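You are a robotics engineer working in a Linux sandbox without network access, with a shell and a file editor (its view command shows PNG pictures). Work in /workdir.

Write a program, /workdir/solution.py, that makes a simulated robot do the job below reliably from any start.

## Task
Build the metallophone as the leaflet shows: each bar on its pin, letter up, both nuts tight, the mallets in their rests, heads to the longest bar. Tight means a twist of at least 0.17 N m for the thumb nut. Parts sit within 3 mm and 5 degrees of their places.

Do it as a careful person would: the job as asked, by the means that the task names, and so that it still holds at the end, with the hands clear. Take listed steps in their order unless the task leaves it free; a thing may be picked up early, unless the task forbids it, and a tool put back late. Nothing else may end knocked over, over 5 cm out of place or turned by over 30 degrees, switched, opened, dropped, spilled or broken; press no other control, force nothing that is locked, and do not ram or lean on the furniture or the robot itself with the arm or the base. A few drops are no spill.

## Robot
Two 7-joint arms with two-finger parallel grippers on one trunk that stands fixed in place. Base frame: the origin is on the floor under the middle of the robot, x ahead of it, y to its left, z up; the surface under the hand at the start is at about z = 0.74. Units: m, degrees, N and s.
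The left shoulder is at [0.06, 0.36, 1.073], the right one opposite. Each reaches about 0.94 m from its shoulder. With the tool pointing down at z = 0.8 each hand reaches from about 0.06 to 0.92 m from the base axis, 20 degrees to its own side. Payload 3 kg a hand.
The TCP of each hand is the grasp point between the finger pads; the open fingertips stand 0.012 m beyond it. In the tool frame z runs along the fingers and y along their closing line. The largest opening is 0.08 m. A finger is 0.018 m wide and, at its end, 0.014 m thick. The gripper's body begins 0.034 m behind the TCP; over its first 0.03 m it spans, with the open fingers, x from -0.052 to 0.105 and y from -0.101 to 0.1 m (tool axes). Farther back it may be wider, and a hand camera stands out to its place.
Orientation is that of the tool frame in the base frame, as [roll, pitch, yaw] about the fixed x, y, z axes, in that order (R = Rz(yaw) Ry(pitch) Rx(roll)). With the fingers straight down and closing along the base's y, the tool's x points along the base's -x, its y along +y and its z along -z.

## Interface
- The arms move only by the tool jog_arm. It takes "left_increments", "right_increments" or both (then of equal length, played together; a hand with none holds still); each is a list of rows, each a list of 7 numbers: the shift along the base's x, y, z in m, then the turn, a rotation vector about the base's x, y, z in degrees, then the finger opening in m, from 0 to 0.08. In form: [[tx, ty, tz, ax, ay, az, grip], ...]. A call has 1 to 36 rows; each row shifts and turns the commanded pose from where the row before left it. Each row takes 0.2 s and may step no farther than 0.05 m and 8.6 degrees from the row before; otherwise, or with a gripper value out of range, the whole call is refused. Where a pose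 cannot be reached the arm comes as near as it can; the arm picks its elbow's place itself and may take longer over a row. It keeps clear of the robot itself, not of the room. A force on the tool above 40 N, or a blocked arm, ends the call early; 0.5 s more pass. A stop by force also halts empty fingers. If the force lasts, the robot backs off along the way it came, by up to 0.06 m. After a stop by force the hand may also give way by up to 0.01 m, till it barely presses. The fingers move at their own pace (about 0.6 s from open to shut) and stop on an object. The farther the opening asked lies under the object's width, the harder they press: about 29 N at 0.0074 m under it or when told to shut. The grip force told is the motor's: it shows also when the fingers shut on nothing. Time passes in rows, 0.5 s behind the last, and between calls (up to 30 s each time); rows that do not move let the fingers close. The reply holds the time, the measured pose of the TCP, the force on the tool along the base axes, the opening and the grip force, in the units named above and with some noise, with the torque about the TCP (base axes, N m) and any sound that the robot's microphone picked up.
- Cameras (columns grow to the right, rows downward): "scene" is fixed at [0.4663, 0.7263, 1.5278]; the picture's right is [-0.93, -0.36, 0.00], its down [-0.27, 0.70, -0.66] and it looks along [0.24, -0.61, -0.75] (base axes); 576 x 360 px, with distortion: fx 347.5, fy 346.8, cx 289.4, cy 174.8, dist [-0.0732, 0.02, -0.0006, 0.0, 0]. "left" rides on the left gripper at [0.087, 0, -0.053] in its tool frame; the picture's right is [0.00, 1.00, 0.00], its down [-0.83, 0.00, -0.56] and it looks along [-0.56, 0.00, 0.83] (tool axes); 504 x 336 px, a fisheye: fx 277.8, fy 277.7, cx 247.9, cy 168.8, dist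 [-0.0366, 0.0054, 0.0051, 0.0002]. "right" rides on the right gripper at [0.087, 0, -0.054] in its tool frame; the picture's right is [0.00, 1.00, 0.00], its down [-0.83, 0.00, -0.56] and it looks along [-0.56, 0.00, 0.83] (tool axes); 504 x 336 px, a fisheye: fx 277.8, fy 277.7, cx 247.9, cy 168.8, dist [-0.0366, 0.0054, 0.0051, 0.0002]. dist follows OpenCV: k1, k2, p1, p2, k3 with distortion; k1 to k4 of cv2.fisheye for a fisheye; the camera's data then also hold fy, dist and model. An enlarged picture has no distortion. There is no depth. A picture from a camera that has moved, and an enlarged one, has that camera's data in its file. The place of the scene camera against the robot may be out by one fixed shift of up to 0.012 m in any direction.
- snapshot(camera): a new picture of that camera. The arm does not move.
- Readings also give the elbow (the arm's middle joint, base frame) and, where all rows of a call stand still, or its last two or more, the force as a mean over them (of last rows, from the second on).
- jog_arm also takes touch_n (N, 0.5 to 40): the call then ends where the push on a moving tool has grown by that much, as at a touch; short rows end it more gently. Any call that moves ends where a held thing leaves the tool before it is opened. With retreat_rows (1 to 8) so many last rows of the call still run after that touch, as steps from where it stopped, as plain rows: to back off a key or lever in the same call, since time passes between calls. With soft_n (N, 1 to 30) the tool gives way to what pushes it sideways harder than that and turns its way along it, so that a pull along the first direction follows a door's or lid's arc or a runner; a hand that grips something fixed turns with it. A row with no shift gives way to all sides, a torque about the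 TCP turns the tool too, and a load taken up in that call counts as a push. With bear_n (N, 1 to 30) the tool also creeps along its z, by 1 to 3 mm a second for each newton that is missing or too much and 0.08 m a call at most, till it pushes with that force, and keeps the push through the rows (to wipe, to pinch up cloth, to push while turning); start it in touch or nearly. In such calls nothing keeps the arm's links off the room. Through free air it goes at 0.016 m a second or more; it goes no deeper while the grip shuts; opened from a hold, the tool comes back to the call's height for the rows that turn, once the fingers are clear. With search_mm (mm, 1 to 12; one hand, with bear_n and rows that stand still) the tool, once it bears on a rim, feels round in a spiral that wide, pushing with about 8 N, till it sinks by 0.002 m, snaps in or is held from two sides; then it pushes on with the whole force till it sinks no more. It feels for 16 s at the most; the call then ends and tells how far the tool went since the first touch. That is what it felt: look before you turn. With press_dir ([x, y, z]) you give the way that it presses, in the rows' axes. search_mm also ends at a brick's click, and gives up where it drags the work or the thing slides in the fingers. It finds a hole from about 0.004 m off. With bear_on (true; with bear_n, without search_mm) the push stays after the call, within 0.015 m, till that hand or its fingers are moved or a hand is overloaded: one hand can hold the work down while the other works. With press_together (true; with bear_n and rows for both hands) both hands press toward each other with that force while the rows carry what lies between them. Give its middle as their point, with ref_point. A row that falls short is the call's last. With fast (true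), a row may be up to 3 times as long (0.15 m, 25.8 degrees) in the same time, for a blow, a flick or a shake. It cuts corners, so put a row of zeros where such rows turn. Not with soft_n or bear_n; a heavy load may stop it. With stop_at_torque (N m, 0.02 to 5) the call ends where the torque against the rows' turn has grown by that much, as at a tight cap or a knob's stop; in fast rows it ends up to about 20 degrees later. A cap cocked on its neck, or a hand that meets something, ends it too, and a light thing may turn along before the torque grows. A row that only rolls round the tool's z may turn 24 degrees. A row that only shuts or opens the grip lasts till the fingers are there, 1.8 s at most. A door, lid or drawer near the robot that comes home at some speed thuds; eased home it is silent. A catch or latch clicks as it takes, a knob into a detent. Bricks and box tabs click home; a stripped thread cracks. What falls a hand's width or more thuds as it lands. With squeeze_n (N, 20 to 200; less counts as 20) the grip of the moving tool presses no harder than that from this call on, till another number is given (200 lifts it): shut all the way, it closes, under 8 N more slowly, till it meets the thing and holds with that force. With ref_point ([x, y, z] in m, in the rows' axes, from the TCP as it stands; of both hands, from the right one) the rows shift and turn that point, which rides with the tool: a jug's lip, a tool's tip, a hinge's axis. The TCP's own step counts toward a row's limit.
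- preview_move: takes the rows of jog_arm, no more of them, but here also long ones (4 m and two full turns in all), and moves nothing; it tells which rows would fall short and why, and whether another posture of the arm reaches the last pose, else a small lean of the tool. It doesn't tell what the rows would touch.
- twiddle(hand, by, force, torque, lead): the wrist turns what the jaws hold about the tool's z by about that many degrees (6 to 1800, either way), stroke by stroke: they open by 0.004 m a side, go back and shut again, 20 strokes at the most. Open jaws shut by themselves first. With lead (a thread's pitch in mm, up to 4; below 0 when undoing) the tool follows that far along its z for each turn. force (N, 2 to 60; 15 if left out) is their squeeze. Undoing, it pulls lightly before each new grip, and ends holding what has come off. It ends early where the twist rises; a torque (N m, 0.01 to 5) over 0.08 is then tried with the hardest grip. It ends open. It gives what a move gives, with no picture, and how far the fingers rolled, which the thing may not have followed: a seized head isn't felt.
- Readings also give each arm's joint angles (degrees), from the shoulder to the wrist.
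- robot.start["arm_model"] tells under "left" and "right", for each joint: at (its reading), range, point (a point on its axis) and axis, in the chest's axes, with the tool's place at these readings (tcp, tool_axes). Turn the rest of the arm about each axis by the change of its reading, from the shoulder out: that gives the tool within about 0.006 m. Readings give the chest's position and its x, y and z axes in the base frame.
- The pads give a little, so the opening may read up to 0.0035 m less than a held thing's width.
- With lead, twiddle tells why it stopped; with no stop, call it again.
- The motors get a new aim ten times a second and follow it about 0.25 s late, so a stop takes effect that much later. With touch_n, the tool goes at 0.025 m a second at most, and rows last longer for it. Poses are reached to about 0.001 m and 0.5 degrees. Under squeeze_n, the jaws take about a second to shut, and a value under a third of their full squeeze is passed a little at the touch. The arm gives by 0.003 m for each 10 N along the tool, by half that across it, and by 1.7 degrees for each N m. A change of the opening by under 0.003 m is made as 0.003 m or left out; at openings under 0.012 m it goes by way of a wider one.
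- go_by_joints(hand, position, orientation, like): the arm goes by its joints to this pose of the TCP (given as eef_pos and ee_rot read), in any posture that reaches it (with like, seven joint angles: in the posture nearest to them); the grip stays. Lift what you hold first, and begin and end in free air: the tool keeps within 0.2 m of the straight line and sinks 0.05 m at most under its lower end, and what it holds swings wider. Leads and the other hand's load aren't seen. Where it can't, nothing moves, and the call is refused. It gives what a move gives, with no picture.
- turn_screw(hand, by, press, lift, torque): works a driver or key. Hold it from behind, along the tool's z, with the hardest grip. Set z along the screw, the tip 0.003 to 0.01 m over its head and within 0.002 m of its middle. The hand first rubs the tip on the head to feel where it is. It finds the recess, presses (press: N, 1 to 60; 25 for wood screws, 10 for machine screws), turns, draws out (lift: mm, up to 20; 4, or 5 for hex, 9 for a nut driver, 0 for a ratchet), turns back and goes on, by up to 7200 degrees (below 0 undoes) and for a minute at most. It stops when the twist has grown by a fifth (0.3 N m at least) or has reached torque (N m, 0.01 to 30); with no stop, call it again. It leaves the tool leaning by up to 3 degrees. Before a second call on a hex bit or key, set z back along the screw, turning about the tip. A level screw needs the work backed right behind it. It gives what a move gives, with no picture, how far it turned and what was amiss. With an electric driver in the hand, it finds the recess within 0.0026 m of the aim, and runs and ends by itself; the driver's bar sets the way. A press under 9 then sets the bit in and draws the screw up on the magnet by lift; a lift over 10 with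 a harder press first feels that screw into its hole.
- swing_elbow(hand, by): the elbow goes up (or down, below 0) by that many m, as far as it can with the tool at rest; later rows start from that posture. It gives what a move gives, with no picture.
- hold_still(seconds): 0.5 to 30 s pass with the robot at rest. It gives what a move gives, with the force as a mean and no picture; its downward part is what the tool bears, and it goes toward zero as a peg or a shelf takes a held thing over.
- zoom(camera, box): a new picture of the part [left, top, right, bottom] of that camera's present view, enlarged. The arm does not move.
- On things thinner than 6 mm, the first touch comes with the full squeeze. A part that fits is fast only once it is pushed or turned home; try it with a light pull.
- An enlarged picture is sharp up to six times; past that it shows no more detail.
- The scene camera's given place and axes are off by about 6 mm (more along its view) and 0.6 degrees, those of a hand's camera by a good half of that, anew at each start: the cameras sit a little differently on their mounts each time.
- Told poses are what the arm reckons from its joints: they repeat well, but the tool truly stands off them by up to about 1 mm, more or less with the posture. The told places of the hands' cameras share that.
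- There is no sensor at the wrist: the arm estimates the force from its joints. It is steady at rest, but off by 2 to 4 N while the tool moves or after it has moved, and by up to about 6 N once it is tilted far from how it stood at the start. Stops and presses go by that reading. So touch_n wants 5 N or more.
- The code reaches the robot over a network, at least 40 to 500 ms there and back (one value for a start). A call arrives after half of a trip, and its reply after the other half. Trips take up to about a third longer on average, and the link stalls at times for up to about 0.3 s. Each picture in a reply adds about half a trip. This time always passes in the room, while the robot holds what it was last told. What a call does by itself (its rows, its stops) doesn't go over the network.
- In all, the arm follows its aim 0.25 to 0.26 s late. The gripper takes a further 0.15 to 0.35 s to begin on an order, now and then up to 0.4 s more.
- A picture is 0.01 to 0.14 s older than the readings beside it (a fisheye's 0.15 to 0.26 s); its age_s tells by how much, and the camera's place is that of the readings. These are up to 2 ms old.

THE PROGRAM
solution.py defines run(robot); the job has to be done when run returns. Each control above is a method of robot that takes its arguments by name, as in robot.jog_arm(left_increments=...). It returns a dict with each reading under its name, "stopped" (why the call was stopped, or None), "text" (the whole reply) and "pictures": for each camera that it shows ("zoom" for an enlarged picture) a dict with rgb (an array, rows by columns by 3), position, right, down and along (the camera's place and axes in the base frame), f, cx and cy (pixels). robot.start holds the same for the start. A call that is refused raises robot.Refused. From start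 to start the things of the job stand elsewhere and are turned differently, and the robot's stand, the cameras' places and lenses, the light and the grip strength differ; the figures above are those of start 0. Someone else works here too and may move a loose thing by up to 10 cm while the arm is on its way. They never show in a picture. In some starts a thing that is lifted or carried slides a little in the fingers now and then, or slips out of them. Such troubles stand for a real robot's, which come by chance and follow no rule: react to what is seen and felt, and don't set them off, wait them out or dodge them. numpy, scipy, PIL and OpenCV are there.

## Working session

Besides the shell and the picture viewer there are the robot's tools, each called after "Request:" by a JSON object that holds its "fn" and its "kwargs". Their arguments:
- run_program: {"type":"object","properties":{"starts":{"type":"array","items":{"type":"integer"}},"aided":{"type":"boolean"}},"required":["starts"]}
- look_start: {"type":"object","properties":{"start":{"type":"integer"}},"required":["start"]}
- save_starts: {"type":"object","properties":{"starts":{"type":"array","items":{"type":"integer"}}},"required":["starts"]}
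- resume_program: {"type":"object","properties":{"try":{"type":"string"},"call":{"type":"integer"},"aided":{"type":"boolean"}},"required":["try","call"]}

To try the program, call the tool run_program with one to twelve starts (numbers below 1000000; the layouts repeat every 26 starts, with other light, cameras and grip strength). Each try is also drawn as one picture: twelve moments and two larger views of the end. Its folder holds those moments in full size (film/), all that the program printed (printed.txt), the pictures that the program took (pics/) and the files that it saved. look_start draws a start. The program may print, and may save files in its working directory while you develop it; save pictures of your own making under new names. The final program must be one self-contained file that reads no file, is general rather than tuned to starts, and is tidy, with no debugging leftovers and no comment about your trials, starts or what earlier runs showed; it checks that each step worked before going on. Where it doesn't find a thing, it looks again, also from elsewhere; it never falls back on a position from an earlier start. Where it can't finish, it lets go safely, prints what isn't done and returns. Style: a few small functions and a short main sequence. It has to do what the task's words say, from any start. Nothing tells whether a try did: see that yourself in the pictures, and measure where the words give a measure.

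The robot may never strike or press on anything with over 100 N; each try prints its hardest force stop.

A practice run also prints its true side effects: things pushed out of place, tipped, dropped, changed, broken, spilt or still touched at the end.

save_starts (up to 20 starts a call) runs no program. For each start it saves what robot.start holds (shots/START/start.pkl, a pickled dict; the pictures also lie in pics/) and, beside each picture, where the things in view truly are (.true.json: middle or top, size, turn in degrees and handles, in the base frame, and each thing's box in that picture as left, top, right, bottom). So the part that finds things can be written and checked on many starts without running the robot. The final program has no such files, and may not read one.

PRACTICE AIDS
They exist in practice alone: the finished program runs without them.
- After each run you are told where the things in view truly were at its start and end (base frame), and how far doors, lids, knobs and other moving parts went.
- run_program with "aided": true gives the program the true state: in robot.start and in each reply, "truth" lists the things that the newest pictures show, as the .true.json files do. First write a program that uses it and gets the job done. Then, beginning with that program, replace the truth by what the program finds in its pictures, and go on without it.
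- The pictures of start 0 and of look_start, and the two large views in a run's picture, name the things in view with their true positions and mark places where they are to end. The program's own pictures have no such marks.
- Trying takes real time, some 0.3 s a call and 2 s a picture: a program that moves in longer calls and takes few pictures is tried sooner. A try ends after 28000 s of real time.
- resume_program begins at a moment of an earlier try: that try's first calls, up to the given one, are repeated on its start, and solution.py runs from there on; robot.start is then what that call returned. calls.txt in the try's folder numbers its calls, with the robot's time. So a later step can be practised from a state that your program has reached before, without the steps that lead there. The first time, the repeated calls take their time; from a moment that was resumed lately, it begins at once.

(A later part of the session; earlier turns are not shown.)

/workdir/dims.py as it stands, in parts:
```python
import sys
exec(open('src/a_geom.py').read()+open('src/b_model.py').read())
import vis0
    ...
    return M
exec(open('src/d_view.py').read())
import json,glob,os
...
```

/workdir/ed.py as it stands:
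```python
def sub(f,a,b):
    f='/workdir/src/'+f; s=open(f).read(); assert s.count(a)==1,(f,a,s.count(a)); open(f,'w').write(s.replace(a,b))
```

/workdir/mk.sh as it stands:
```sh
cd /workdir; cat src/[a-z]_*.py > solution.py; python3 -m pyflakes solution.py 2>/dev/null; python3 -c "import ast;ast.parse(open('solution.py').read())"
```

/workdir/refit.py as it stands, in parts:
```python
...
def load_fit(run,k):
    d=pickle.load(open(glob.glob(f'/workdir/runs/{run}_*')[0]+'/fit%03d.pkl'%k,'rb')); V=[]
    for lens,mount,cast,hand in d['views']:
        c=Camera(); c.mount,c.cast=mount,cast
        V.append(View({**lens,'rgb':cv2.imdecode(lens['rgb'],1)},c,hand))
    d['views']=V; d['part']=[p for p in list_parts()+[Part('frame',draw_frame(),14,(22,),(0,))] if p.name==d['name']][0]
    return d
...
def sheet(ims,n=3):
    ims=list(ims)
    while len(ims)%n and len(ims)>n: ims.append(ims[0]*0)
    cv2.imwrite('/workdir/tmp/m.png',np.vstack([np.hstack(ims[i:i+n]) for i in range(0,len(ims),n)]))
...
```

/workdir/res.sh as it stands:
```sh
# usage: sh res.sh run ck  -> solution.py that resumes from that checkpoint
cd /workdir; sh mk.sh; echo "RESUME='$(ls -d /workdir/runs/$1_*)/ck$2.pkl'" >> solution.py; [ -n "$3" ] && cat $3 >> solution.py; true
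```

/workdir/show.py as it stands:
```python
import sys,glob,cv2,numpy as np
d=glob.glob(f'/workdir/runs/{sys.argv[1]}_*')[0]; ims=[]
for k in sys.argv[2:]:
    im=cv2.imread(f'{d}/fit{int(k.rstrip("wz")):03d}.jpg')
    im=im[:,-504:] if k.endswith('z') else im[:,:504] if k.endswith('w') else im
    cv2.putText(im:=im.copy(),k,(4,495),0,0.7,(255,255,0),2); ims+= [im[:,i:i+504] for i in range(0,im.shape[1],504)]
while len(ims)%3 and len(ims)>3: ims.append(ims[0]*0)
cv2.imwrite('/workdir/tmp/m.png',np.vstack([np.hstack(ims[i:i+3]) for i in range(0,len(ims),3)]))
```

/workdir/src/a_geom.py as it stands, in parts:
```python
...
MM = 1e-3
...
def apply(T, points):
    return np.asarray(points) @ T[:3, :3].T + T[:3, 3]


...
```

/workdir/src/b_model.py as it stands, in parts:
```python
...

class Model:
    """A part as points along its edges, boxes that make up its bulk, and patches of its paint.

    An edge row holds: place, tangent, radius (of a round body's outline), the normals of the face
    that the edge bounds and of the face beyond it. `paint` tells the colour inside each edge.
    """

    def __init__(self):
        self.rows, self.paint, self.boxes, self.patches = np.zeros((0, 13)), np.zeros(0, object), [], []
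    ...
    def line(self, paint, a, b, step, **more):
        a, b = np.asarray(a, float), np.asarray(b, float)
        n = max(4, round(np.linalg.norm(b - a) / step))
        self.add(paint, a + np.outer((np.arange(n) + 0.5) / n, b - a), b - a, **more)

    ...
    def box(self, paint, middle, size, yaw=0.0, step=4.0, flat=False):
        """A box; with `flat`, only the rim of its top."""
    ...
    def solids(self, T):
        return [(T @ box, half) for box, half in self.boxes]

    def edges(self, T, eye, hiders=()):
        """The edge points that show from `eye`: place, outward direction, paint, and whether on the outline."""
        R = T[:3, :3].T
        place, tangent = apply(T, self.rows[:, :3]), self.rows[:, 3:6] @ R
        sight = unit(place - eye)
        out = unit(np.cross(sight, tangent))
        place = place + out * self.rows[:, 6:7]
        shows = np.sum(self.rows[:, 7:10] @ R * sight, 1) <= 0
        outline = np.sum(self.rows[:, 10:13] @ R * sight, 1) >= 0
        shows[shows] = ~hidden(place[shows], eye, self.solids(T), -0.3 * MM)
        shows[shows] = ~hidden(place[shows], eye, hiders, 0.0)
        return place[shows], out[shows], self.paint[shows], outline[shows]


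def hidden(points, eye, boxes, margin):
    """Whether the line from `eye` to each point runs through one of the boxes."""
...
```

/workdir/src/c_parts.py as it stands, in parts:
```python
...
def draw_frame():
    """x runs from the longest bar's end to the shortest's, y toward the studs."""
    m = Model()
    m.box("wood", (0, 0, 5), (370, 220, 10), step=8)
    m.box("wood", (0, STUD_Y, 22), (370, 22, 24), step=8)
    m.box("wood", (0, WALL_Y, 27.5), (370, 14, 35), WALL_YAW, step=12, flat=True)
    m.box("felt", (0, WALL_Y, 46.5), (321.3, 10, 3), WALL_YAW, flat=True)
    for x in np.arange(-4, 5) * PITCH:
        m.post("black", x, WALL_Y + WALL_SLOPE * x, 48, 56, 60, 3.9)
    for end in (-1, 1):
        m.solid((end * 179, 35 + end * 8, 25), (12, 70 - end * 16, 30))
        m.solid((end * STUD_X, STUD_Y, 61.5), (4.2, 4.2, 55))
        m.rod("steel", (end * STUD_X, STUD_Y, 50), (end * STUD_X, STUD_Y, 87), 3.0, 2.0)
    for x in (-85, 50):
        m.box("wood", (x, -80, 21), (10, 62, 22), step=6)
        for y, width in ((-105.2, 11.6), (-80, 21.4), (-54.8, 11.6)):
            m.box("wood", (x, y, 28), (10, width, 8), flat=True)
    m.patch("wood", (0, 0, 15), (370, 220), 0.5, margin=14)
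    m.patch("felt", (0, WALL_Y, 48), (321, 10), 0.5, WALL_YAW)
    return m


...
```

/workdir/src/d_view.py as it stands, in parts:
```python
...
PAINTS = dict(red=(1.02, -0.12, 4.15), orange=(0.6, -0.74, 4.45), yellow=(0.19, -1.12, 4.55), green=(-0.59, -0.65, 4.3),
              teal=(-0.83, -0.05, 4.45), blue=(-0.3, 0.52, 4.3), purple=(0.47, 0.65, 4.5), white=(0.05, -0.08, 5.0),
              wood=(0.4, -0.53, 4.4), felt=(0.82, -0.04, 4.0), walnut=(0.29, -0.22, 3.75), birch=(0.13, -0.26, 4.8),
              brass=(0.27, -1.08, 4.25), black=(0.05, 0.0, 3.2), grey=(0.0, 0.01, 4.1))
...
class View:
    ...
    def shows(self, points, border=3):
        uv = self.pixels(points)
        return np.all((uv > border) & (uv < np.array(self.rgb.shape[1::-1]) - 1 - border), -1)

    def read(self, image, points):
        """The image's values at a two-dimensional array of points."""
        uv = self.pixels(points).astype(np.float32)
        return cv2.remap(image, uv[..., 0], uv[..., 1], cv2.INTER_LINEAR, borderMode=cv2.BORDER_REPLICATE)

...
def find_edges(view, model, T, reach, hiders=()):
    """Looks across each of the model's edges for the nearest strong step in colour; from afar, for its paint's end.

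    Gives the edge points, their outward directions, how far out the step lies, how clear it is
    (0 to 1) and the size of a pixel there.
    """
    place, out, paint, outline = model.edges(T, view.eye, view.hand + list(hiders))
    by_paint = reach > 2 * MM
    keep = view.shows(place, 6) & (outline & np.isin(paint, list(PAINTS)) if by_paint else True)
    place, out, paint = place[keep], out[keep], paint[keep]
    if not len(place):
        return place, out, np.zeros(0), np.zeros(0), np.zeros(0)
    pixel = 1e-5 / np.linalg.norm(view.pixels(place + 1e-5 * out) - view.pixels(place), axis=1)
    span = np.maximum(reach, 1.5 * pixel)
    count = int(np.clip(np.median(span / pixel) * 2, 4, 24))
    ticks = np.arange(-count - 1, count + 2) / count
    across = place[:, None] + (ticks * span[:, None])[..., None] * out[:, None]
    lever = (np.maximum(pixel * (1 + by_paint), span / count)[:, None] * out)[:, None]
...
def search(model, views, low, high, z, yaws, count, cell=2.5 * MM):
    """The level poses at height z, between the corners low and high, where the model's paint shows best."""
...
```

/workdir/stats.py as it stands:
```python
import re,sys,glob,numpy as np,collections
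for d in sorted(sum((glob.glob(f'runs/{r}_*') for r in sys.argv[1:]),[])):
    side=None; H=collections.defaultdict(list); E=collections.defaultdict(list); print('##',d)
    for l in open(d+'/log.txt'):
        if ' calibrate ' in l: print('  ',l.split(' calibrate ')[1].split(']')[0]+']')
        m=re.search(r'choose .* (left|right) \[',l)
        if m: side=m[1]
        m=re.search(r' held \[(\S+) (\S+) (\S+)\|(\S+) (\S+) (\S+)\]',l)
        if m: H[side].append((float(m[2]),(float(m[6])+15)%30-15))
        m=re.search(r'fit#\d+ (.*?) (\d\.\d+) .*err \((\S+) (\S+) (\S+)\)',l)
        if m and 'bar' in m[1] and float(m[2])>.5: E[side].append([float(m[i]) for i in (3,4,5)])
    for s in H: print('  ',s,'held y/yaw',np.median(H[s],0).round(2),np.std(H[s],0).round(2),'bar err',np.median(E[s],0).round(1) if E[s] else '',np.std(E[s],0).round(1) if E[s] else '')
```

View /workdir/tmp/m.png

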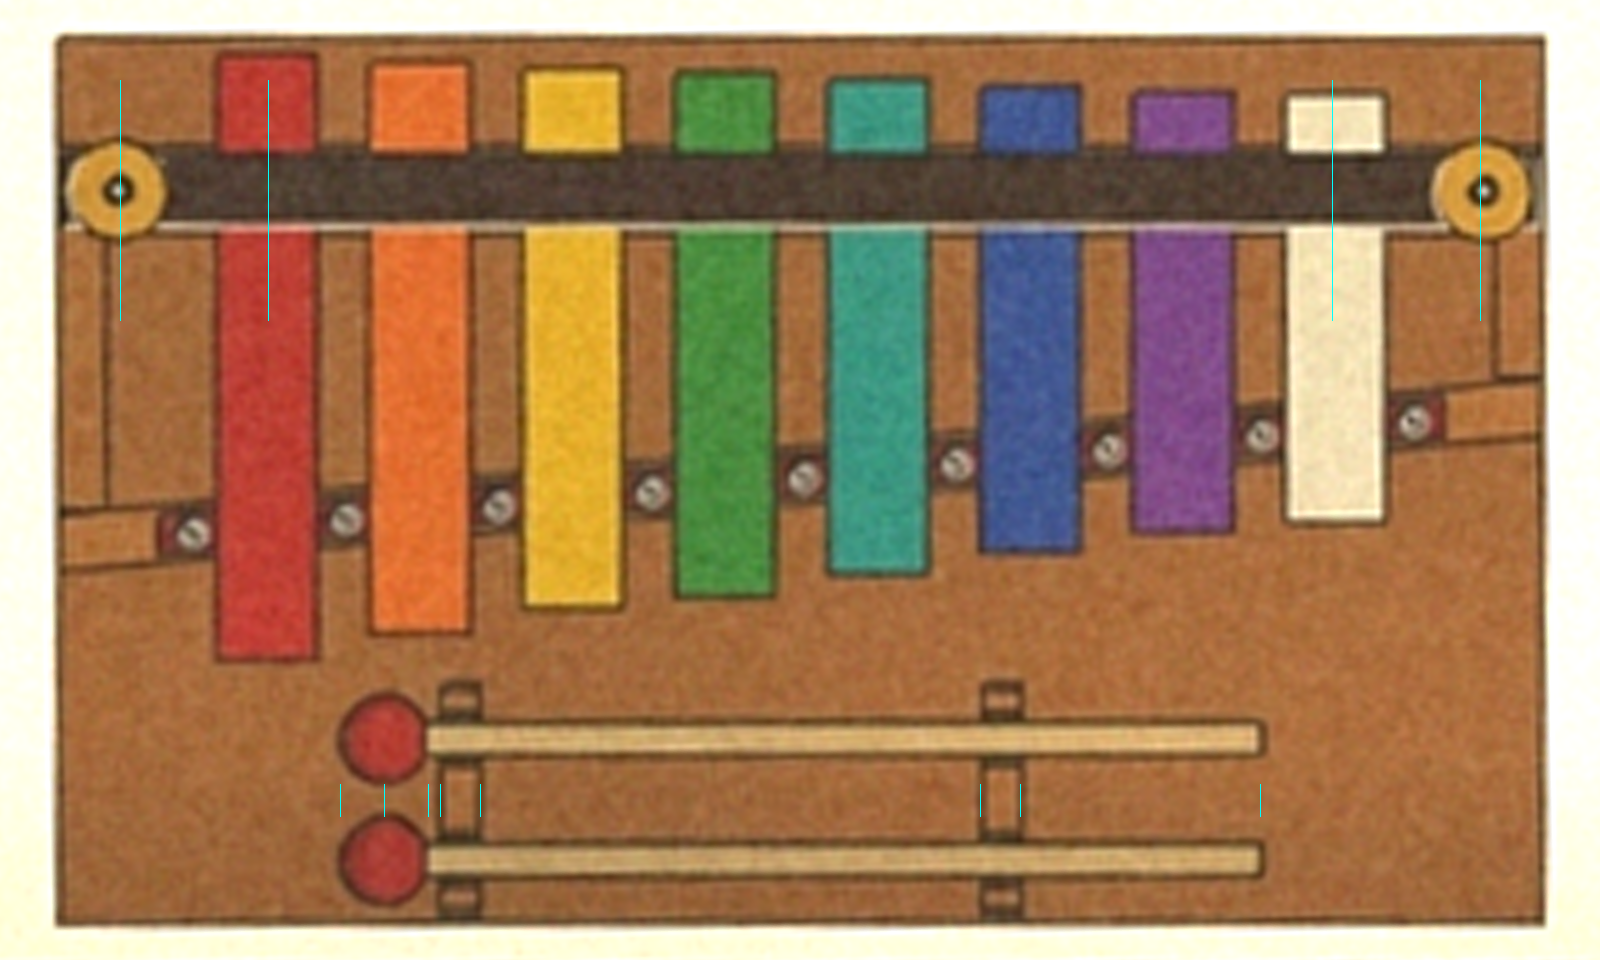

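```bash
cd /workdir && sed -n '/===== mallet/,$p' runs/025_start17/log.txt | grep -v CHECK | cut -c1-150
```

```text
629 t1428 ===== mallet
629 t1428 choose mallet 59 left [-10.0 0.0 8.5|0.0 0.0 0.0] [612.2 179.0 767.6|-0.1 -0.1 91.1]
636 t1444   fit#170 mallet 0.75 [765.4 583.7 758.7|-0.0 0.5 0.5] d (1.6 -0.5 3.5 -0 0.1 -0.1) err (0.4 -0.3 0.7) tilt 9
641 t1450   fit#171 mallet 0.74 [765.3 583.6 758.6|-0.0 0.4 0.5] d (-0 -0.1 -0.1 0 -0.1 0) err (0.3 -0.4 0.6) tilt 9
644 t1457 gripped 0.0069 [9.9 0.3 -8.6|-0.0 0.4 -0.1] (0.1 -0.3 0.1 0 0 0.1) (0.4 1 0.7)
650 t1467   fit#172 mallet 0.92 [612.9 179.7 794.8|-0.1 -0.4 91.3] d (0 -0.5 -1.1 -0 -0.1 0.4) err (-0.1 0.7 -1.2) tilt 9
650 t1467 held [9.9 -0.5 -9.7|-0.0 -0.1 0.4]
650 t1467   fit#173 frame 0.58 [680.0 181.6 739.7|0.1 0.1 -89.1] d (-1.3 2.8 0 -0 0 -0.3) err (-0.1 0.6 0.2) tilt 0
650 t1467 align 2.85 (-0.86 2.01 27.18 -0.05 -0.35 0.45)
653 t1470   fit#174 mallet 0.96 [615.2 180.7 782.3|-0.4 0.1 91.0] d (-0 0.1 0.2 -0 -0 0.1) err (0.2 -0.3 -0.7) tilt 9
653 t1470 held [9.9 -0.4 -9.5|-0.0 -0.1 0.6]
653 t1470   fit#175 frame 0.63 [680.1 181.8 739.7|0.1 0.1 -89.1] d (-0.2 0.1 0.1 -0 -0 0) err (0.1 0.8 0.2) tilt 0
653 t1470 align 0.22 (-0.1 -0.11 14.59 -0.35 0.12 0.1)
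656 t1475   fit#176 mallet 0.95 [615.3 181.2 767.4|-0.3 -0.0 91.0] d (-0 -0.2 -0.4 -0 0 -0) err (0.3 0.2 -0.6) tilt 9
656 t1475 held [9.9 -0.6 -9.9|-0.0 -0.1 0.6]
656 t1475 lowered 0.0 (0.4 -0.18 -0.23 -0.25 0.02 0.09) (0.3 0.6 -0.2)
665 t1485   fit#177 frame 0.5 [679.9 182.1 739.7|0.1 0.1 -89.0] d (-0.2 -0.2 -0.1 0 0 0.1) err (-0.1 1 0.2) tilt 0
665 t1485   fit#178 mallet 0.64 [615.6 181.2 766.7|-0.1 -0.4 90.7] d (0.4 -0.5 -1 -0 -0.3 -0.2) err (0.6 0.2 -1.3) tilt 9
665 t1485 offset mallet (0.2 -0.63 -0.9 -0.01 -0.31 -0.28)
665 t1485 ===== mallet
665 t1485 choose mallet 57 right [-10.0 0.0 8.5|0.0 0.0 180.0] [584.9 180.5 767.6|-0.1 -0.1 91.0]
673 t1502   fit#179 mallet 0.86 [774.6 -224.4 755.5|0.0 0.0 -0.4] d (0.7 1.3 0.1 0 -0 0.1) err (1.6 -1.4 -2.5) tilt 9
678 t1508   fit#180 mallet 0.86 [774.4 -224.3 755.4|0.0 -0.2 -0.4] d (-0.1 0 -0.1 0 -0.2 -0) err (1.4 -1.3 -2.6) tilt 9
681 t1514 gripped 0.0071 [-10.0 0.2 -8.8|0.1 0.0 -179.7] (0 -0.3 0.2 0.1 0.2 -0.3) (0 0.2 0)
687 t1524   fit#181 mallet 0.78 [584.7 180.7 795.6|-0.1 -0.1 90.7] d (0 0.4 0.4 0 -0 0) err (-0.3 1.7 -2.4) tilt 9
687 t1524 held [-10.0 -0.4 -8.4|-0.0 -0.0 -180.0]
687 t1524   fit#182 frame 0.51 [679.6 180.1 739.6|0.1 0.1 -89.7] d (2 -0.3 -0 0 0 -0.6) err (-0.4 -1 0.1) tilt 0
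687 t1524 align 1.31 (1.25 -0.16 28.05 -0.04 -0.03 0.39)
690 t1527   fit#183 mallet 0.78 [584.7 179.0 782.0|-0.1 0.0 90.3] d (0 0.2 0.1 -0 0 -0) err (-1.3 1 -2) tilt 9
690 t1527 held [-10.0 -0.6 -8.3|-0.0 0.0 180.0]
690 t1527   fit#184 frame 0.54 [679.4 179.9 739.6|0.1 0.1 -89.6] d (0.1 -0.3 0 0 -0 0.1) err (-0.7 -1.1 0.1) tilt 0
690 t1527 align 0.6 (-0.22 -0.39 14.47 -0.05 0.07 -0.11)
693 t1532   fit#185 mallet 0.68 [584.9 179.4 767.3|-0.1 0.0 90.3] d (-0 -0.4 -0.1 0 0 -0) err (-0.1 1.4 -2.7) tilt 9
693 t1532 held [-10.0 -0.2 -8.4|-0.0 0.0 180.0]
693 t1532 lowered 0.0 (0.16 -0.53 -0.28 -0.05 0.07 -0.12) (0 -0.4 0.6)
702 t1542   fit#186 frame 0.48 [679.7 179.6 739.5|0.1 0.1 -89.8] d (0.3 0.3 -0.1 0 -0 -0.1) err (-0.3 -1.4 0) tilt 0
702 t1542   fit#187 mallet 0.79 [585.0 175.3 768.1|-0.1 0.2 90.4] d (-4 -0.6 0.6 -0 0.2 0.1) err (0 -2.7 0.1) tilt 9
702 t1542 offset mallet (-3.91 -0.33 0.7 0 0.22 0.19)
702 t1542 choose mallet 2 right [-10.0 0.0 2.0|0.0 0.0 180.0] [584.7 179.2 767.4|-0.1 -0.1 90.2]
709 t1551   fit#188 mallet 0.77 [585.1 178.5 767.7|-0.1 1.1 90.4] d (3.2 -0.1 -0.4 0 1 -0.1) err (0.1 0.5 -0.3) tilt 9
714 t1557   fit#189 mallet 0.93 [585.1 178.2 767.9|-0.1 1.1 90.4] d (-0.3 0 0.2 -0 -0 0) err (0.1 0.2 -0.1) tilt 9
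717 t1564 gripped 0.0069 [-10.1 -0.2 -2.2|-0.2 1.1 -179.8] (0.1 0.1 0.2 -0.1 0 -0.2) (-0.9 0.3 1.2)
721 t1567   fit#190 mallet 0.93 [584.6 179.1 795.7|0.1 -0.0 90.3] d (-0 0.2 0.1 0 -0 0.1) err (-0.4 0.1 -0.3) tilt 10
721 t1567 held [-10.1 -0.2 -2.1|-0.0 -0.0 -179.9]
721 t1567   fit#191 frame 0.49 [679.8 179.8 739.5|0.1 0.1 -89.8] d (-0.2 0.1 -0 -0 -0 -0) err (-0.3 -1.2 0) tilt 0
721 t1567 align 0.4 (-0.27 0.14 28.26 0.16 0.05 0.07)
724 t1570   fit#192 mallet 0.91 [584.7 179.4 781.4|0.1 0.0 90.2] d (0 0.1 0.1 -0 0 -0.1) err (-0.3 0.4 0.4) tilt 10
724 t1570 held [-10.1 -0.3 -2.0|-0.0 0.0 -180.0]
724 t1570   fit#193 frame 0.57 [683.2 180.1 739.5|0.1 0.1 -89.7] d (-0.2 3.4 0 0 0 0) err (3.2 -1 0) tilt 0
724 t1570 align 3.58 (-0.12 3.5 13.97 0.16 0.06 -0.07)
728 t1575   fit#194 mallet 0.94 [587.9 179.4 780.7|-0.3 -0.1 90.2] d (-0 -0 -0 -0 0 -0) err (-0.1 0.4 -0.3) tilt 9
728 t1575 held [-10.1 -0.3 -2.0|-0.0 0.0 180.0]
728 t1575   fit#195 frame 0.46 [683.1 180.1 739.6|0.1 0.1 -89.7] d (-0.1 -0 0 -0 -0 0) err (3.1 -0.9 0.1) tilt 0
728 t1575 align 0.38 (-0.2 0.22 13.25 -0.24 -0.04 -0.09)
729 t1580 STOP jog_arm stopped in row 7 (right hand): the force on the tool changed by as much as was asked; the 
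731 t1580   fit#196 mallet 0.97 [587.0 180.8 770.9|-0.4 -0.1 90.4] d (0 -0.2 -0.1 -0 -0 0.1) err (-0 -0.2 -0.1) tilt 8
731 t1580 held [-10.1 -0.1 -2.1|-0.0 -0.0 -179.9]
731 t1580 lowered 0.0 (1.2 1.12 3.41 -0.34 -0.04 0.08) (-0.1 0.3 0.7)
734 t1583   fit#197 mallet 0.91 [588.6 179.5 793.5|-0.4 -0.1 90.2] d (0 0.1 0.1 0 0 -0) err (-0.4 0.5 -0.5) tilt 8
734 t1583 held [-10.1 -0.2 -2.1|-0.0 -0.0 -180.0]
734 t1583   fit#198 frame 0.47 [682.8 180.7 739.5|0.1 0.1 -89.3] d (-0.5 -0.4 -0 0 0 0.5) err (2.7 -0.4 0) tilt 0
734 t1583 align 1.6 (0.14 -0.88 26.1 -0.34 -0.04 -0.5)
737 t1587   fit#199 mallet 0.9 [587.4 179.3 781.6|0.1 0.1 90.7] d (0 0.3 0.2 0 0 -0.1) err (-0.6 0.3 -0.4) tilt 9
737 t1587 held [-10.1 -0.5 -1.9|-0.0 0.0 180.0]
737 t1587   fit#200 frame 0.48 [682.9 180.1 739.5|0.1 0.1 -89.7] d (0.5 0.1 -0 0 0 -0.4) err (2.9 -0.9 0) tilt 0
737 t1587 align 1.07 (-0.25 0.48 14.19 0.16 0.16 0.37)
741 t1591   fit#201 mallet 0.9 [588.0 179.6 781.5|0.1 0.1 90.2] d (0 -0.2 -0.2 0 -0 0) err (0 0.6 -0.5) tilt 9
741 t1591 held [-10.1 -0.2 -2.0|-0.0 -0.0 -180.0]
741 t1591   fit#202 frame 0.44 [683.2 180.1 739.5|0.1 0.1 -89.6] d (0 0.3 -0 0 0 0) err (3.1 -0.9 0) tilt 0
741 t1591 align 0.25 (0.11 0.11 14.12 0.16 0.16 -0.12)
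742 t1596 STOP jog_arm stopped in row 8 (right hand): the force on the tool changed by as much as was asked; the 
744 t1596   fit#203 mallet 0.94 [587.6 180.2 771.4|-0.1 -0.2 90.3] d (0 -0.2 -0.2 -0 -0 0) err (-0.4 0.2 -0.6) tilt 8
744 t1596 held [-10.1 -0.0 -2.2|-0.0 -0.0 -180.0]
744 t1596 lowered 0.0 (0.72 0.5 4.01 -0.04 -0.14 -0.02) (-1.6 0.2 0.1)
747 t1599   fit#204 mallet 0.95 [588.2 179.3 793.9|-0.1 -0.2 90.2] d (0 0.4 0.3 0 0 -0.1) err (-0.8 0.3 -0.1) tilt 8
747 t1599 held [-10.1 -0.4 -1.9|-0.0 0.0 179.9]
747 t1599   fit#205 frame 0.49 [682.3 180.8 739.5|0.1 0.1 -89.0] d (-0.7 -0.8 0 -0 -0 0.6) err (2.3 -0.2 0) tilt 0
747 t1599 align 2.07 (0.16 -0.95 26.48 -0.04 -0.13 -0.77)
750 t1603   fit#206 mallet 0.93 [587.8 179.2 781.3|0.0 -0.1 91.1] d (0 -0.2 -0.1 0 -0 0.1) err (-0.2 0.2 -0.7) tilt 8
750 t1603 held [-10.1 -0.2 -2.0|-0.0 0.0 180.0]
750 t1603   fit#207 frame 0.48 [683.0 180.4 739.6|0.1 0.1 -89.4] d (0.4 0.7 0 -0 -0 -0.4) err (3 -0.7 0.1) tilt 0
750 t1603 align 1.02 (-0.19 0.21 13.84 0.06 -0.04 0.53)
754 t1608   fit#208 mallet 0.92 [588.4 179.5 781.5|-0.1 -0.1 90.6] d (0 -0.1 -0.1 0 0 -0) err (-0.6 0.5 -0.5) tilt 8
754 t1608 held [-10.1 -0.1 -2.1|-0.0 0.0 180.0]
754 t1608   fit#209 frame 0.47 [683.1 180.1 739.6|0.1 0.1 -89.6] d (0.3 0.1 -0 0 0 -0.2) err (3 -1 0.1) tilt 0
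754 t1608 align 0.49 (0.12 -0.3 14.06 -0.04 -0.04 0.21)
757 t1612   fit#210 mallet 0.97 [586.8 180.5 770.9|-0.1 -0.1 90.5] d (0 0.3 0.2 0 0 -0.1) err (-0.2 0.5 -0.1) tilt 7
757 t1612 held [-10.1 -0.5 -1.9|-0.0 0.0 179.9]
757 t1612 lowered 0.0 (1.12 1.23 3.48 -0.04 -0.04 0.16) (-4.4 -0.2 7)
760 t1616   fit#211 mallet 0.86 [588.2 178.9 792.8|-0.0 -0.0 90.3] d (0 -0.3 -0.2 -0 -0 0.1) err (-0.8 0.9 -0.2) tilt 7
760 t1616 held [-10.1 -0.2 -2.1|-0.0 -0.0 -179.9]
760 t1616   fit#212 frame 0.47 [683.3 180.0 739.5|0.1 0.1 -89.7] d (0 0.2 -0 0 -0 -0.1) err (3.2 -1 0) tilt 0
760 t1616 align 0.62 (-0.58 0.04 25.39 0.06 0.05 -0.03)
763 t1619   fit#213 mallet 0.92 [588.2 179.5 781.1|-0.0 -0.0 90.2] d (0 0 0 0 0 -0.1) err (-0.8 0.5 0.1) tilt 7
763 t1619 held [-10.1 -0.2 -2.1|-0.0 -0.0 -180.0]
763 t1619   fit#214 frame 0.43 [683.3 180.0 739.5|0.1 0.1 -89.8] d (0.1 0 -0 0 -0 -0.1) err (3.2 -1.1 0) tilt 0
763 t1619 align 0.07 (-0.06 0.01 13.7 0.06 0.06 -0)
764 t1624 STOP jog_arm stopped in row 6 (right hand): the force on the tool changed by as much as was asked; the 
766 t1624   fit#215 mallet 0.97 [587.9 180.0 772.0|-0.0 -0.1 90.5] d (0 -0.1 -0.1 0 -0 0.1) err (-0.1 0 -0) tilt 5
766 t1624 held [-10.1 -0.1 -2.1|-0.0 -0.0 -179.9]
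766 t1624 lowered 0.0 (0.44 0.32 4.55 0.06 -0.05 0.34) (-2.2 -0.5 0)
767 t1627 MISHAP mallet it won't go onto its seat
778 t1644 recognise mallet 1.06 [585.9 179.2 759.3|0.0 -1.9 90.2] err (-0.1 1.2 -8.7) tilt 9
778 t1644 choose mallet 52 left [-10.0 0.0 8.5|0.0 0.0 0.0] [588.3 179.6 767.4|-0.1 -0.1 90.2]
786 t1664   fit#216 mallet 0.67 [585.9 178.7 770.3|0.0 0.1 90.7] d (-0.1 -0 11.1 0 2 0.6) err (-0.1 0.7 2.3) tilt 9
791 t1670   fit#217 mallet 0.67 [585.9 178.7 770.3|0.0 0.1 90.7] d (0 -0 -0 0 0 0) err (-0.1 0.7 2.3) tilt 9
794 t1677 gripped 0.0069 [10.4 -0.0 -8.8|0.0 0.3 0.1] (-0.4 0.1 0.3 -0 -0.2 -0.1) (1.1 1.6 0.3)
798 t1680   fit#218 mallet 0.89 [588.8 180.0 794.0|-0.0 -0.3 91.0] d (0 -0.6 -1.4 -0 -0.1 0.4) err (-0.2 1 1) tilt 6
798 t1680 held [10.4 -0.6 -10.2|-0.0 -0.1 0.4]
798 t1680   fit#219 frame 0.55 [680.0 181.8 739.5|0.1 0.1 -89.1] d (-1.9 -3.3 0 0 -0 0.7) err (-0 0.8 0) tilt 0
798 t1680 align 3.91 (-0.36 -3.84 26.54 0.06 -0.24 0.09)
801 t1683   fit#220 mallet 0.87 [584.8 180.3 781.4|-0.2 0.2 91.1] d (0 -0 -0.1 0 -0 0.1) err (-0.2 0.3 0.4) tilt 6
801 t1683 held [10.4 -0.7 -10.4|-0.0 -0.1 0.5]
801 t1683   fit#221 frame 0.55 [680.0 181.8 739.6|0.1 0.1 -89.1] d (0 0 0 -0 -0 -0) err (-0 0.7 0.1) tilt 0
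801 t1683 align 0.49 (0.04 0.2 13.91 -0.14 0.24 0.19)
802 t1688 STOP jog_arm stopped in row 8 (left hand): the force on the tool changed by as much as was asked; the c
804 t1688   fit#222 mallet 0.96 [585.4 180.7 770.0|-0.2 0.2 91.1] d (0 0.2 0.4 -0 0 -0) err (0.4 0.7 2) tilt 9
804 t1688 held [10.4 -0.5 -10.0|-0.0 -0.1 0.5]
804 t1688 lowered 0.0 (0.41 -0.42 2.5 -0.14 0.24 0.18) (1.2 0.8 1.1)
813 t1698   fit#223 frame 0.46 [679.8 182.7 739.4|0.1 0.1 -89.0] d (-0.9 -0.2 -0.2 0 0 0.1) err (-0.3 1.6 -0.1) tilt 0
813 t1698   fit#224 mallet 0.7 [585.2 179.7 766.3|-0.1 -0.3 90.8] d (-0.6 -0.2 -1.2 -0 -0.3 -0.1) err (0.2 -0.3 -1.7) tilt 9
813 t1698 offset mallet (-1.26 -0.42 -1 -0.01 -0.26 -0.25)
819 t1706   fit#225 frame 0.48 [679.8 182.3 739.3|0.1 0.1 -89.1] d (0.4 0 -0.1 0 0 -0.1) err (-0.2 1.3 -0.2) tilt 0
819 t1706   fit#226 mallet 0.72 [615.4 180.6 765.6|-0.1 -0.1 90.8] d (-0.9 0 -0.7 -0 0.2 0.2) err (0.4 -0.4 -2.4) tilt 9
819 t1706 offset mallet (-0.65 -0.61 -1.64 -0.02 -0.06 -0.11)
820 t1714 END real 1034
```

```bash
cd /workdir && sed -i "s#glob.glob(f'/workdir/runs/{run}_\*')\[0\]#sorted(glob.glob(f'/workdir/runs/{run}_*')+glob.glob(f'/workdir/runs/{run}'))[0]#" refit.py && sed -i "s#glob.glob(f'/workdir/runs/{sys.argv\[1\]}_\*')\[0\]#sorted(glob.glob(f'/workdir/runs/{sys.argv[1]}_*')+glob.glob(f'/workdir/runs/{sys.argv[1]}'))[0]#" show.py && sed -i 's#ls -d /workdir/runs/$1_\*#ls -d /workdir/runs/$1_* /workdir/runs/$1 2>/dev/null | head -1#' res.sh && python3 show.py 025_start17 187 193 175
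```

```text
(no output)
```

View /workdir/tmp/m.png

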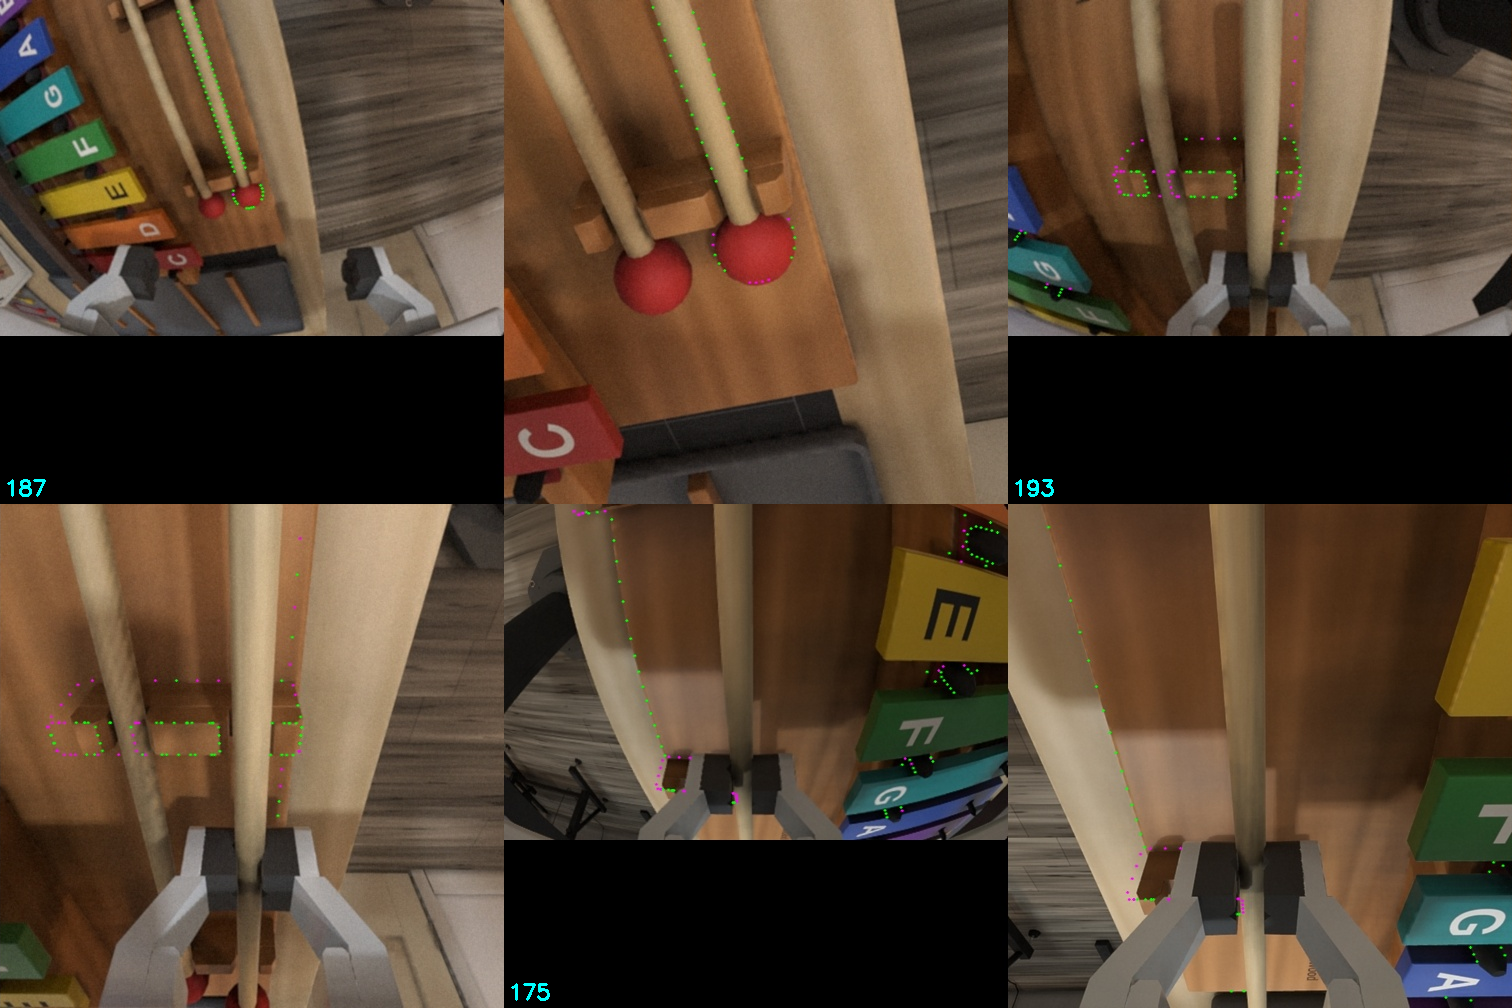

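```bash
cd /workdir && grep -h " offset " runs/025*/log.txt runs/02[34]*/log.txt | python3 -c "
import sys,re,numpy as np,collections
D=collections.defaultdict(list)
for l in sys.stdin:
    m=re.search(r'offset (.*) \((.*)\)',l); v=np.array(m[2].split(),float)
    if np.abs(v[:3]).max()<9: D[m[1].split()[-1]].append(v)
np.set_printoptions(precision=1,suppress=True,linewidth=150)
for k,v in D.items(): v=np.array(v); print(k,len(v),'mean',v.mean(0),'sd',v.std(0),'max',np.abs(v).max(0))
"; python3 stats.py 025
python3 - <<'E'
from refit import *
ims=[]
for run,k,vi,x in (('025_start17',187,3,-85),('025_start17',191,1,50),('025_start17',182,1,50),('025_start17',177,1,50),('025_start17',186,1,50),('025_start17',177,3,-85)):
    d=load_fit(run,k); v=d['views'][vi]
    F=d['T'] if d['name']=='frame' else load_fit(run,k-1)['T']
    S=6
    g=np.dstack([*np.mgrid[x-20:x+20:1/S,-120:-40:1/S],np.full((40*S,80*S),32)])*MM
    im=np.clip(v.read(v.lens['rgb'].astype(np.float32),apply(F,g))*1.5,0,255).astype(np.uint8)[...,::-1].copy()
    for y in (-111,-109.3,-99.3,-90.7,-69.3,-60.7,-50.7,-49): cv2.line(im,(int((y+120)*S),0),(int((y+120)*S),60),(255,255,0),1)
    for xx in (-5,5): cv2.line(im,(0,(20+xx)*S),(30,(20+xx)*S),(255,255,0),1)
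    ims.append(cv2.resize(im,None,fx=1.6,fy=1.6))
sheet(ims,2)
E
```

```text
rail 4 mean [ 0.4  0.2  0.2 -0.  -0.  -0.1] sd [0.3 0.2 0.2 0.5 0.3 0.1] max [0.8 0.5 0.5 0.9 0.5 0.2]
bar 51 mean [ 0.3 -0.3 -0.2 -0.   0.  -0.2] sd [0.5 0.5 0.7 0.2 0.3 0.4] max [1.6 1.2 2.7 0.8 0.9 1.6]
strip 12 mean [ 1.  -0.  -2.7 -0.   0.1  0. ] sd [0.9 0.5 2.2 0.5 0.5 0.1] max [1.9 1.1 4.2 1.3 1.7 0.2]
nut 14 mean [-0.4  0.1  1.3 -0.6 -0.   0.1] sd [1.  0.3 1.2 0.6 0.4 0.2] max [1.8 0.6 3.  1.5 0.7 0.4]
mallet 6 mean [-1.  -0.5 -0.4 -0.  -0.1 -0.1] sd [1.5 0.2 0.9 0.  0.3 0.2] max [3.9 0.8 1.6 0.  0.5 0.5]
## runs/025_start0
   left (1.12 4.95 -9.62 0.32 0.21 -0.17) [0.91 0.83 0.9 0.94 0.9 0.77 0.77 1.0]
   right (-0.62 -0.11 1.75 -0.44 -0.06 0.2) [0.94 0.74 1.0 1.0 0.88 0.74 0.95 0.97]
   left held y/yaw [-0.8  0.1] [0.2  0.25] bar err [ 0.4 -0.9  1.2] [0.5 0.4 0.9]
   right held y/yaw [-0.5  -0.05] [0.51 0.16] bar err [-0.6  0.2 -0.2] [0.6 0.3 0.9]
## runs/025_start13
   left (0.45 -4.4 -1.78 -0.44 0.12 0.08) [0.77 0.74 0.71 0.67 0.88 0.74 0.89 0.7]
   right (-2.3 0.71 -9.46 0.07 -0.03 -0.26) [0.74 0.98 0.89 1.0 0.83 0.93 1.0 1.0]
   left held y/yaw [0. 0.] [0.21 0.11] bar err [-0.3 -0.3 -1.6] [0.5 0.3 1.1]
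   right held y/yaw [-0.6  0. ] [0.31 0.08] bar err [-0.4 -0.1  0.4] [0.4 0.4 0.3]
## runs/025_start17
   left (3.54 1.77 2.67 0.14 0.1 -0.22) [0.88 0.91 0.9 0.97 0.76 0.96 0.91 0.98]
   right (-1.21 -2.31 -6 0.14 -0.07 -0.18) [0.83 0.94 0.94 0.99 0.8 0.93 0.91 1.0]
   left held y/yaw [0.1 0.3] [0.46 0.15] bar err [-0.4  0.  -0.3] [0.5 0.3 0.4]
   right held y/yaw [-0.25  0.  ] [0.23 0.18] bar err [-0.1  0.   0.6] [0.5 0.5 1.1]
## runs/025_start5
   left (2.86 0.71 5.33 0.04 0.23 0.12) [0.69 0.82 0.93 0.87 0.8 0.89 0.67 0.94]
   right (-1.07 2.01 -5.9 -0.07 -0.03 0.3) [0.86 0.98 0.87 1.0 0.88 0.97 1.0 0.9]
   left held y/yaw [-0.6  0. ] [0.2  0.16] bar err [ 0.1 -0.6 -0.7] [0.5 0.9 1.1]
   right held y/yaw [ 0.4  -0.15] [0.42 0.25] bar err [-0.4  0.4 -0.3] [0.4 0.4 0.4]
```

View /workdir/tmp/m.png

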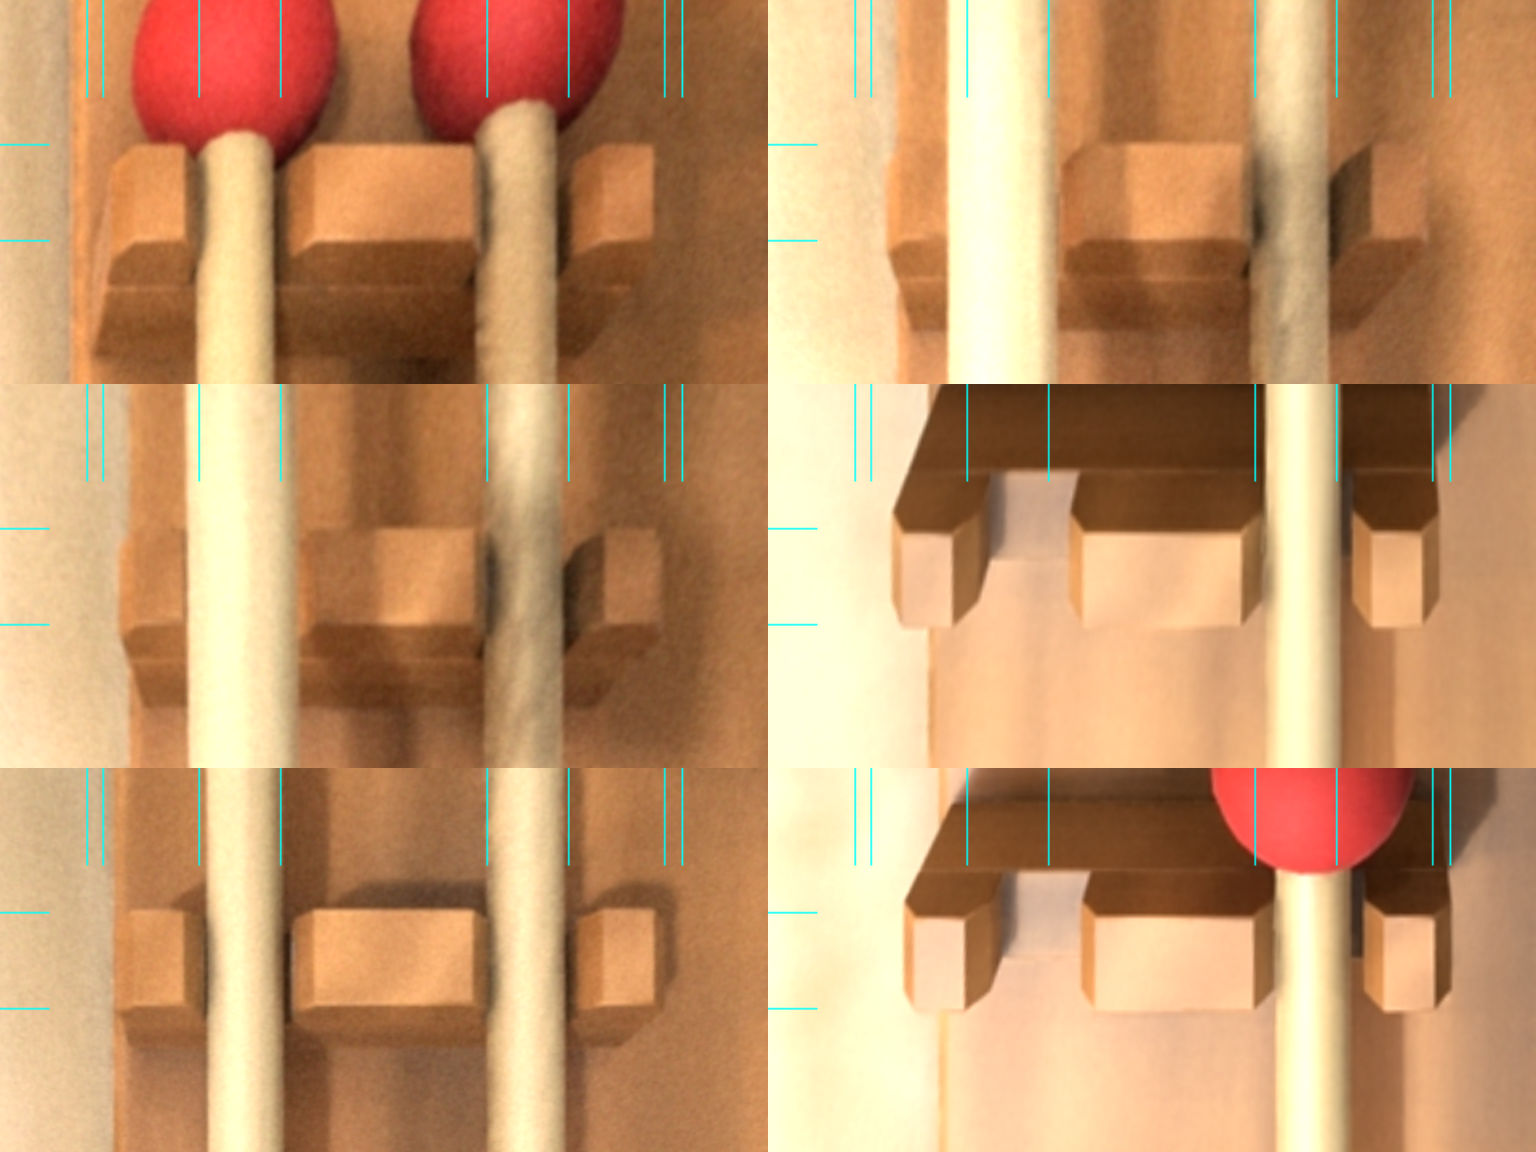

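```bash
cd /workdir && cp -r src tmp/src_025 && python3 - <<'E'
from ed import sub
# --- model
sub('c_parts.py','''        m.box("wood", (x, -80, 21), (10, 62, 22), step=6)
        for y, width in ((-105.2, 11.6), (-80, 21.4), (-54.8, 11.6)):''','''        m.box("wood", (x, -80, 17), (10, 58.8, 14), step=6)
        for y, width in ((-104.6, 5.5), (-80, 16.7), (-55.4, 5.5)):''')
sub('b_model.py','''    def edges(self, T, eye, hiders=()):
        """The edge points that show from `eye`: place, outward direction, paint, and whether on the outline."""
        R = T[:3, :3].T
''','''    def join(self, other, T):
        """Takes in another model that stands at T."""
        rows = other.rows.copy()
        for i in (0, 3, 7, 10):
            rows[:, i:i + 3] = rows[:, i:i + 3] @ T[:3, :3].T + T[:3, 3] * (i == 0)
        self.rows, self.paint = np.vstack([self.rows, rows]), np.r_[self.paint, other.paint]
        self.boxes += other.solids(T)

    def edges(self, T, view, hiders=()):
        """The edge points that show in the view: place, outward direction, paint, and whether on the outline."""
        R, eye = T[:3, :3].T, view.eye
''')
sub('b_model.py','''        shows = np.sum(self.rows[:, 7:10] @ R * sight, 1) <= 0
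''','''        shows = view.shows(place, 6) & (np.sum(self.rows[:, 7:10] @ R * sight, 1) <= 0)
''')
sub('b_model.py','''        shows[shows] = ~hidden(place[shows], eye, self.solids(T), -0.3 * MM)
        shows[shows] = ~hidden(place[shows], eye, hiders, 0.0)
''','''        for boxes, margin in ((view.hand, HM), (self.solids(T), -0.3), (hiders, HH)):
            shows[shows] = ~hidden(place[shows], eye, boxes, margin * MM)
''')
sub('b_model.py','class Model:','HM, HH = 0.0, 0.0\nclass Model:')
sub('d_view.py','''model.edges(T, view.eye, view.hand + list(hiders))
    by_paint = reach > 2 * MM
    keep = view.shows(place, 6) & (outline & np.isin(paint, list(PAINTS)) if by_paint else True)
''','''model.edges(T, view, hiders)
    by_paint = reach > 2 * MM
    keep = outline & np.isin(paint, list(PAINTS)) if by_paint else slice(None)
''')
E
sh mk.sh; cat dev.py | head -30; python3 - <<'E'
from refit import *
d=load_fit('025_start17',193); print(d['truth'][0])
E
```

```text
import glob,os,json,pickle,sys
exec(''.join(open(f).read() for f in sorted(glob.glob('/workdir/src/[a-z]_*.py'))))
from truth import truth
from mont import mont
def true_pose(t):
    n=t['name']; c=np.array(t['centre'],float); y=t['yaw']
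    if 'bar' in n: return n.split()[0],pose(c-[0,0,.003],y+90)
    if 'frame' in n: return 'frame',pose(c-[0,0,.0445],y)
    if 'rail' in n: return 'rail',pose(c-[0,0,.0165],y)
    if 'strip' in n: return 'strip',pose(c-[0,0,.005],y)
    if 'nut' in n: return 'nut',pose(c-[0,0,.0065],0)
    if 'mallet' in n: return 'mallet',pose(c,y+180)
    return 'tray',pose(c,y)
MODELS=dict(frame=draw_frame(),rail=draw_rail(),strip=draw_strip(),nut=draw_nut(),mallet=draw_mallet(),**{c:draw_bar(c) for c in BARS})
def load_pic(path):
    d=json.load(open(path[:-4]+'.json')); d['rgb']=cv2.imread(path)[...,::-1].copy()
    return d
def overview_of(run,first=0):
    cams=dict(left=Camera(),right=Camera()); V=[]
    for f in [f for f in sorted(glob.glob(run+'/pics/*_left.png')+glob.glob(run+'/pics/*_right.png')) if '000_' not in f][first:first+5]:
        p=load_pic(f); side='left' if 'left' in f else 'right'
        hand=told_pose(p)@inv(pose((.087,0,.053))@np.r_[np.c_[np.array([[0,-1,0],[-.83,0,.56],[-.56,0,-.83]]).T,[0,0,0]],[[0,0,0,1]]])
        V.append(View(p,cams[side],hand_boxes(hand,.08)[:5]))
    for c in cams.values(): c.balance([v for v in V if v.camera is c])
    return V
{'name': 'metallophone frame', 'centre': [0.68, 0.181, 0.784], 'size': [0.37, 0.22, 0.089], 'yaw': -90.0, 'tilt': 0, 'foot_top_z': [0.74, 0.829]}
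```

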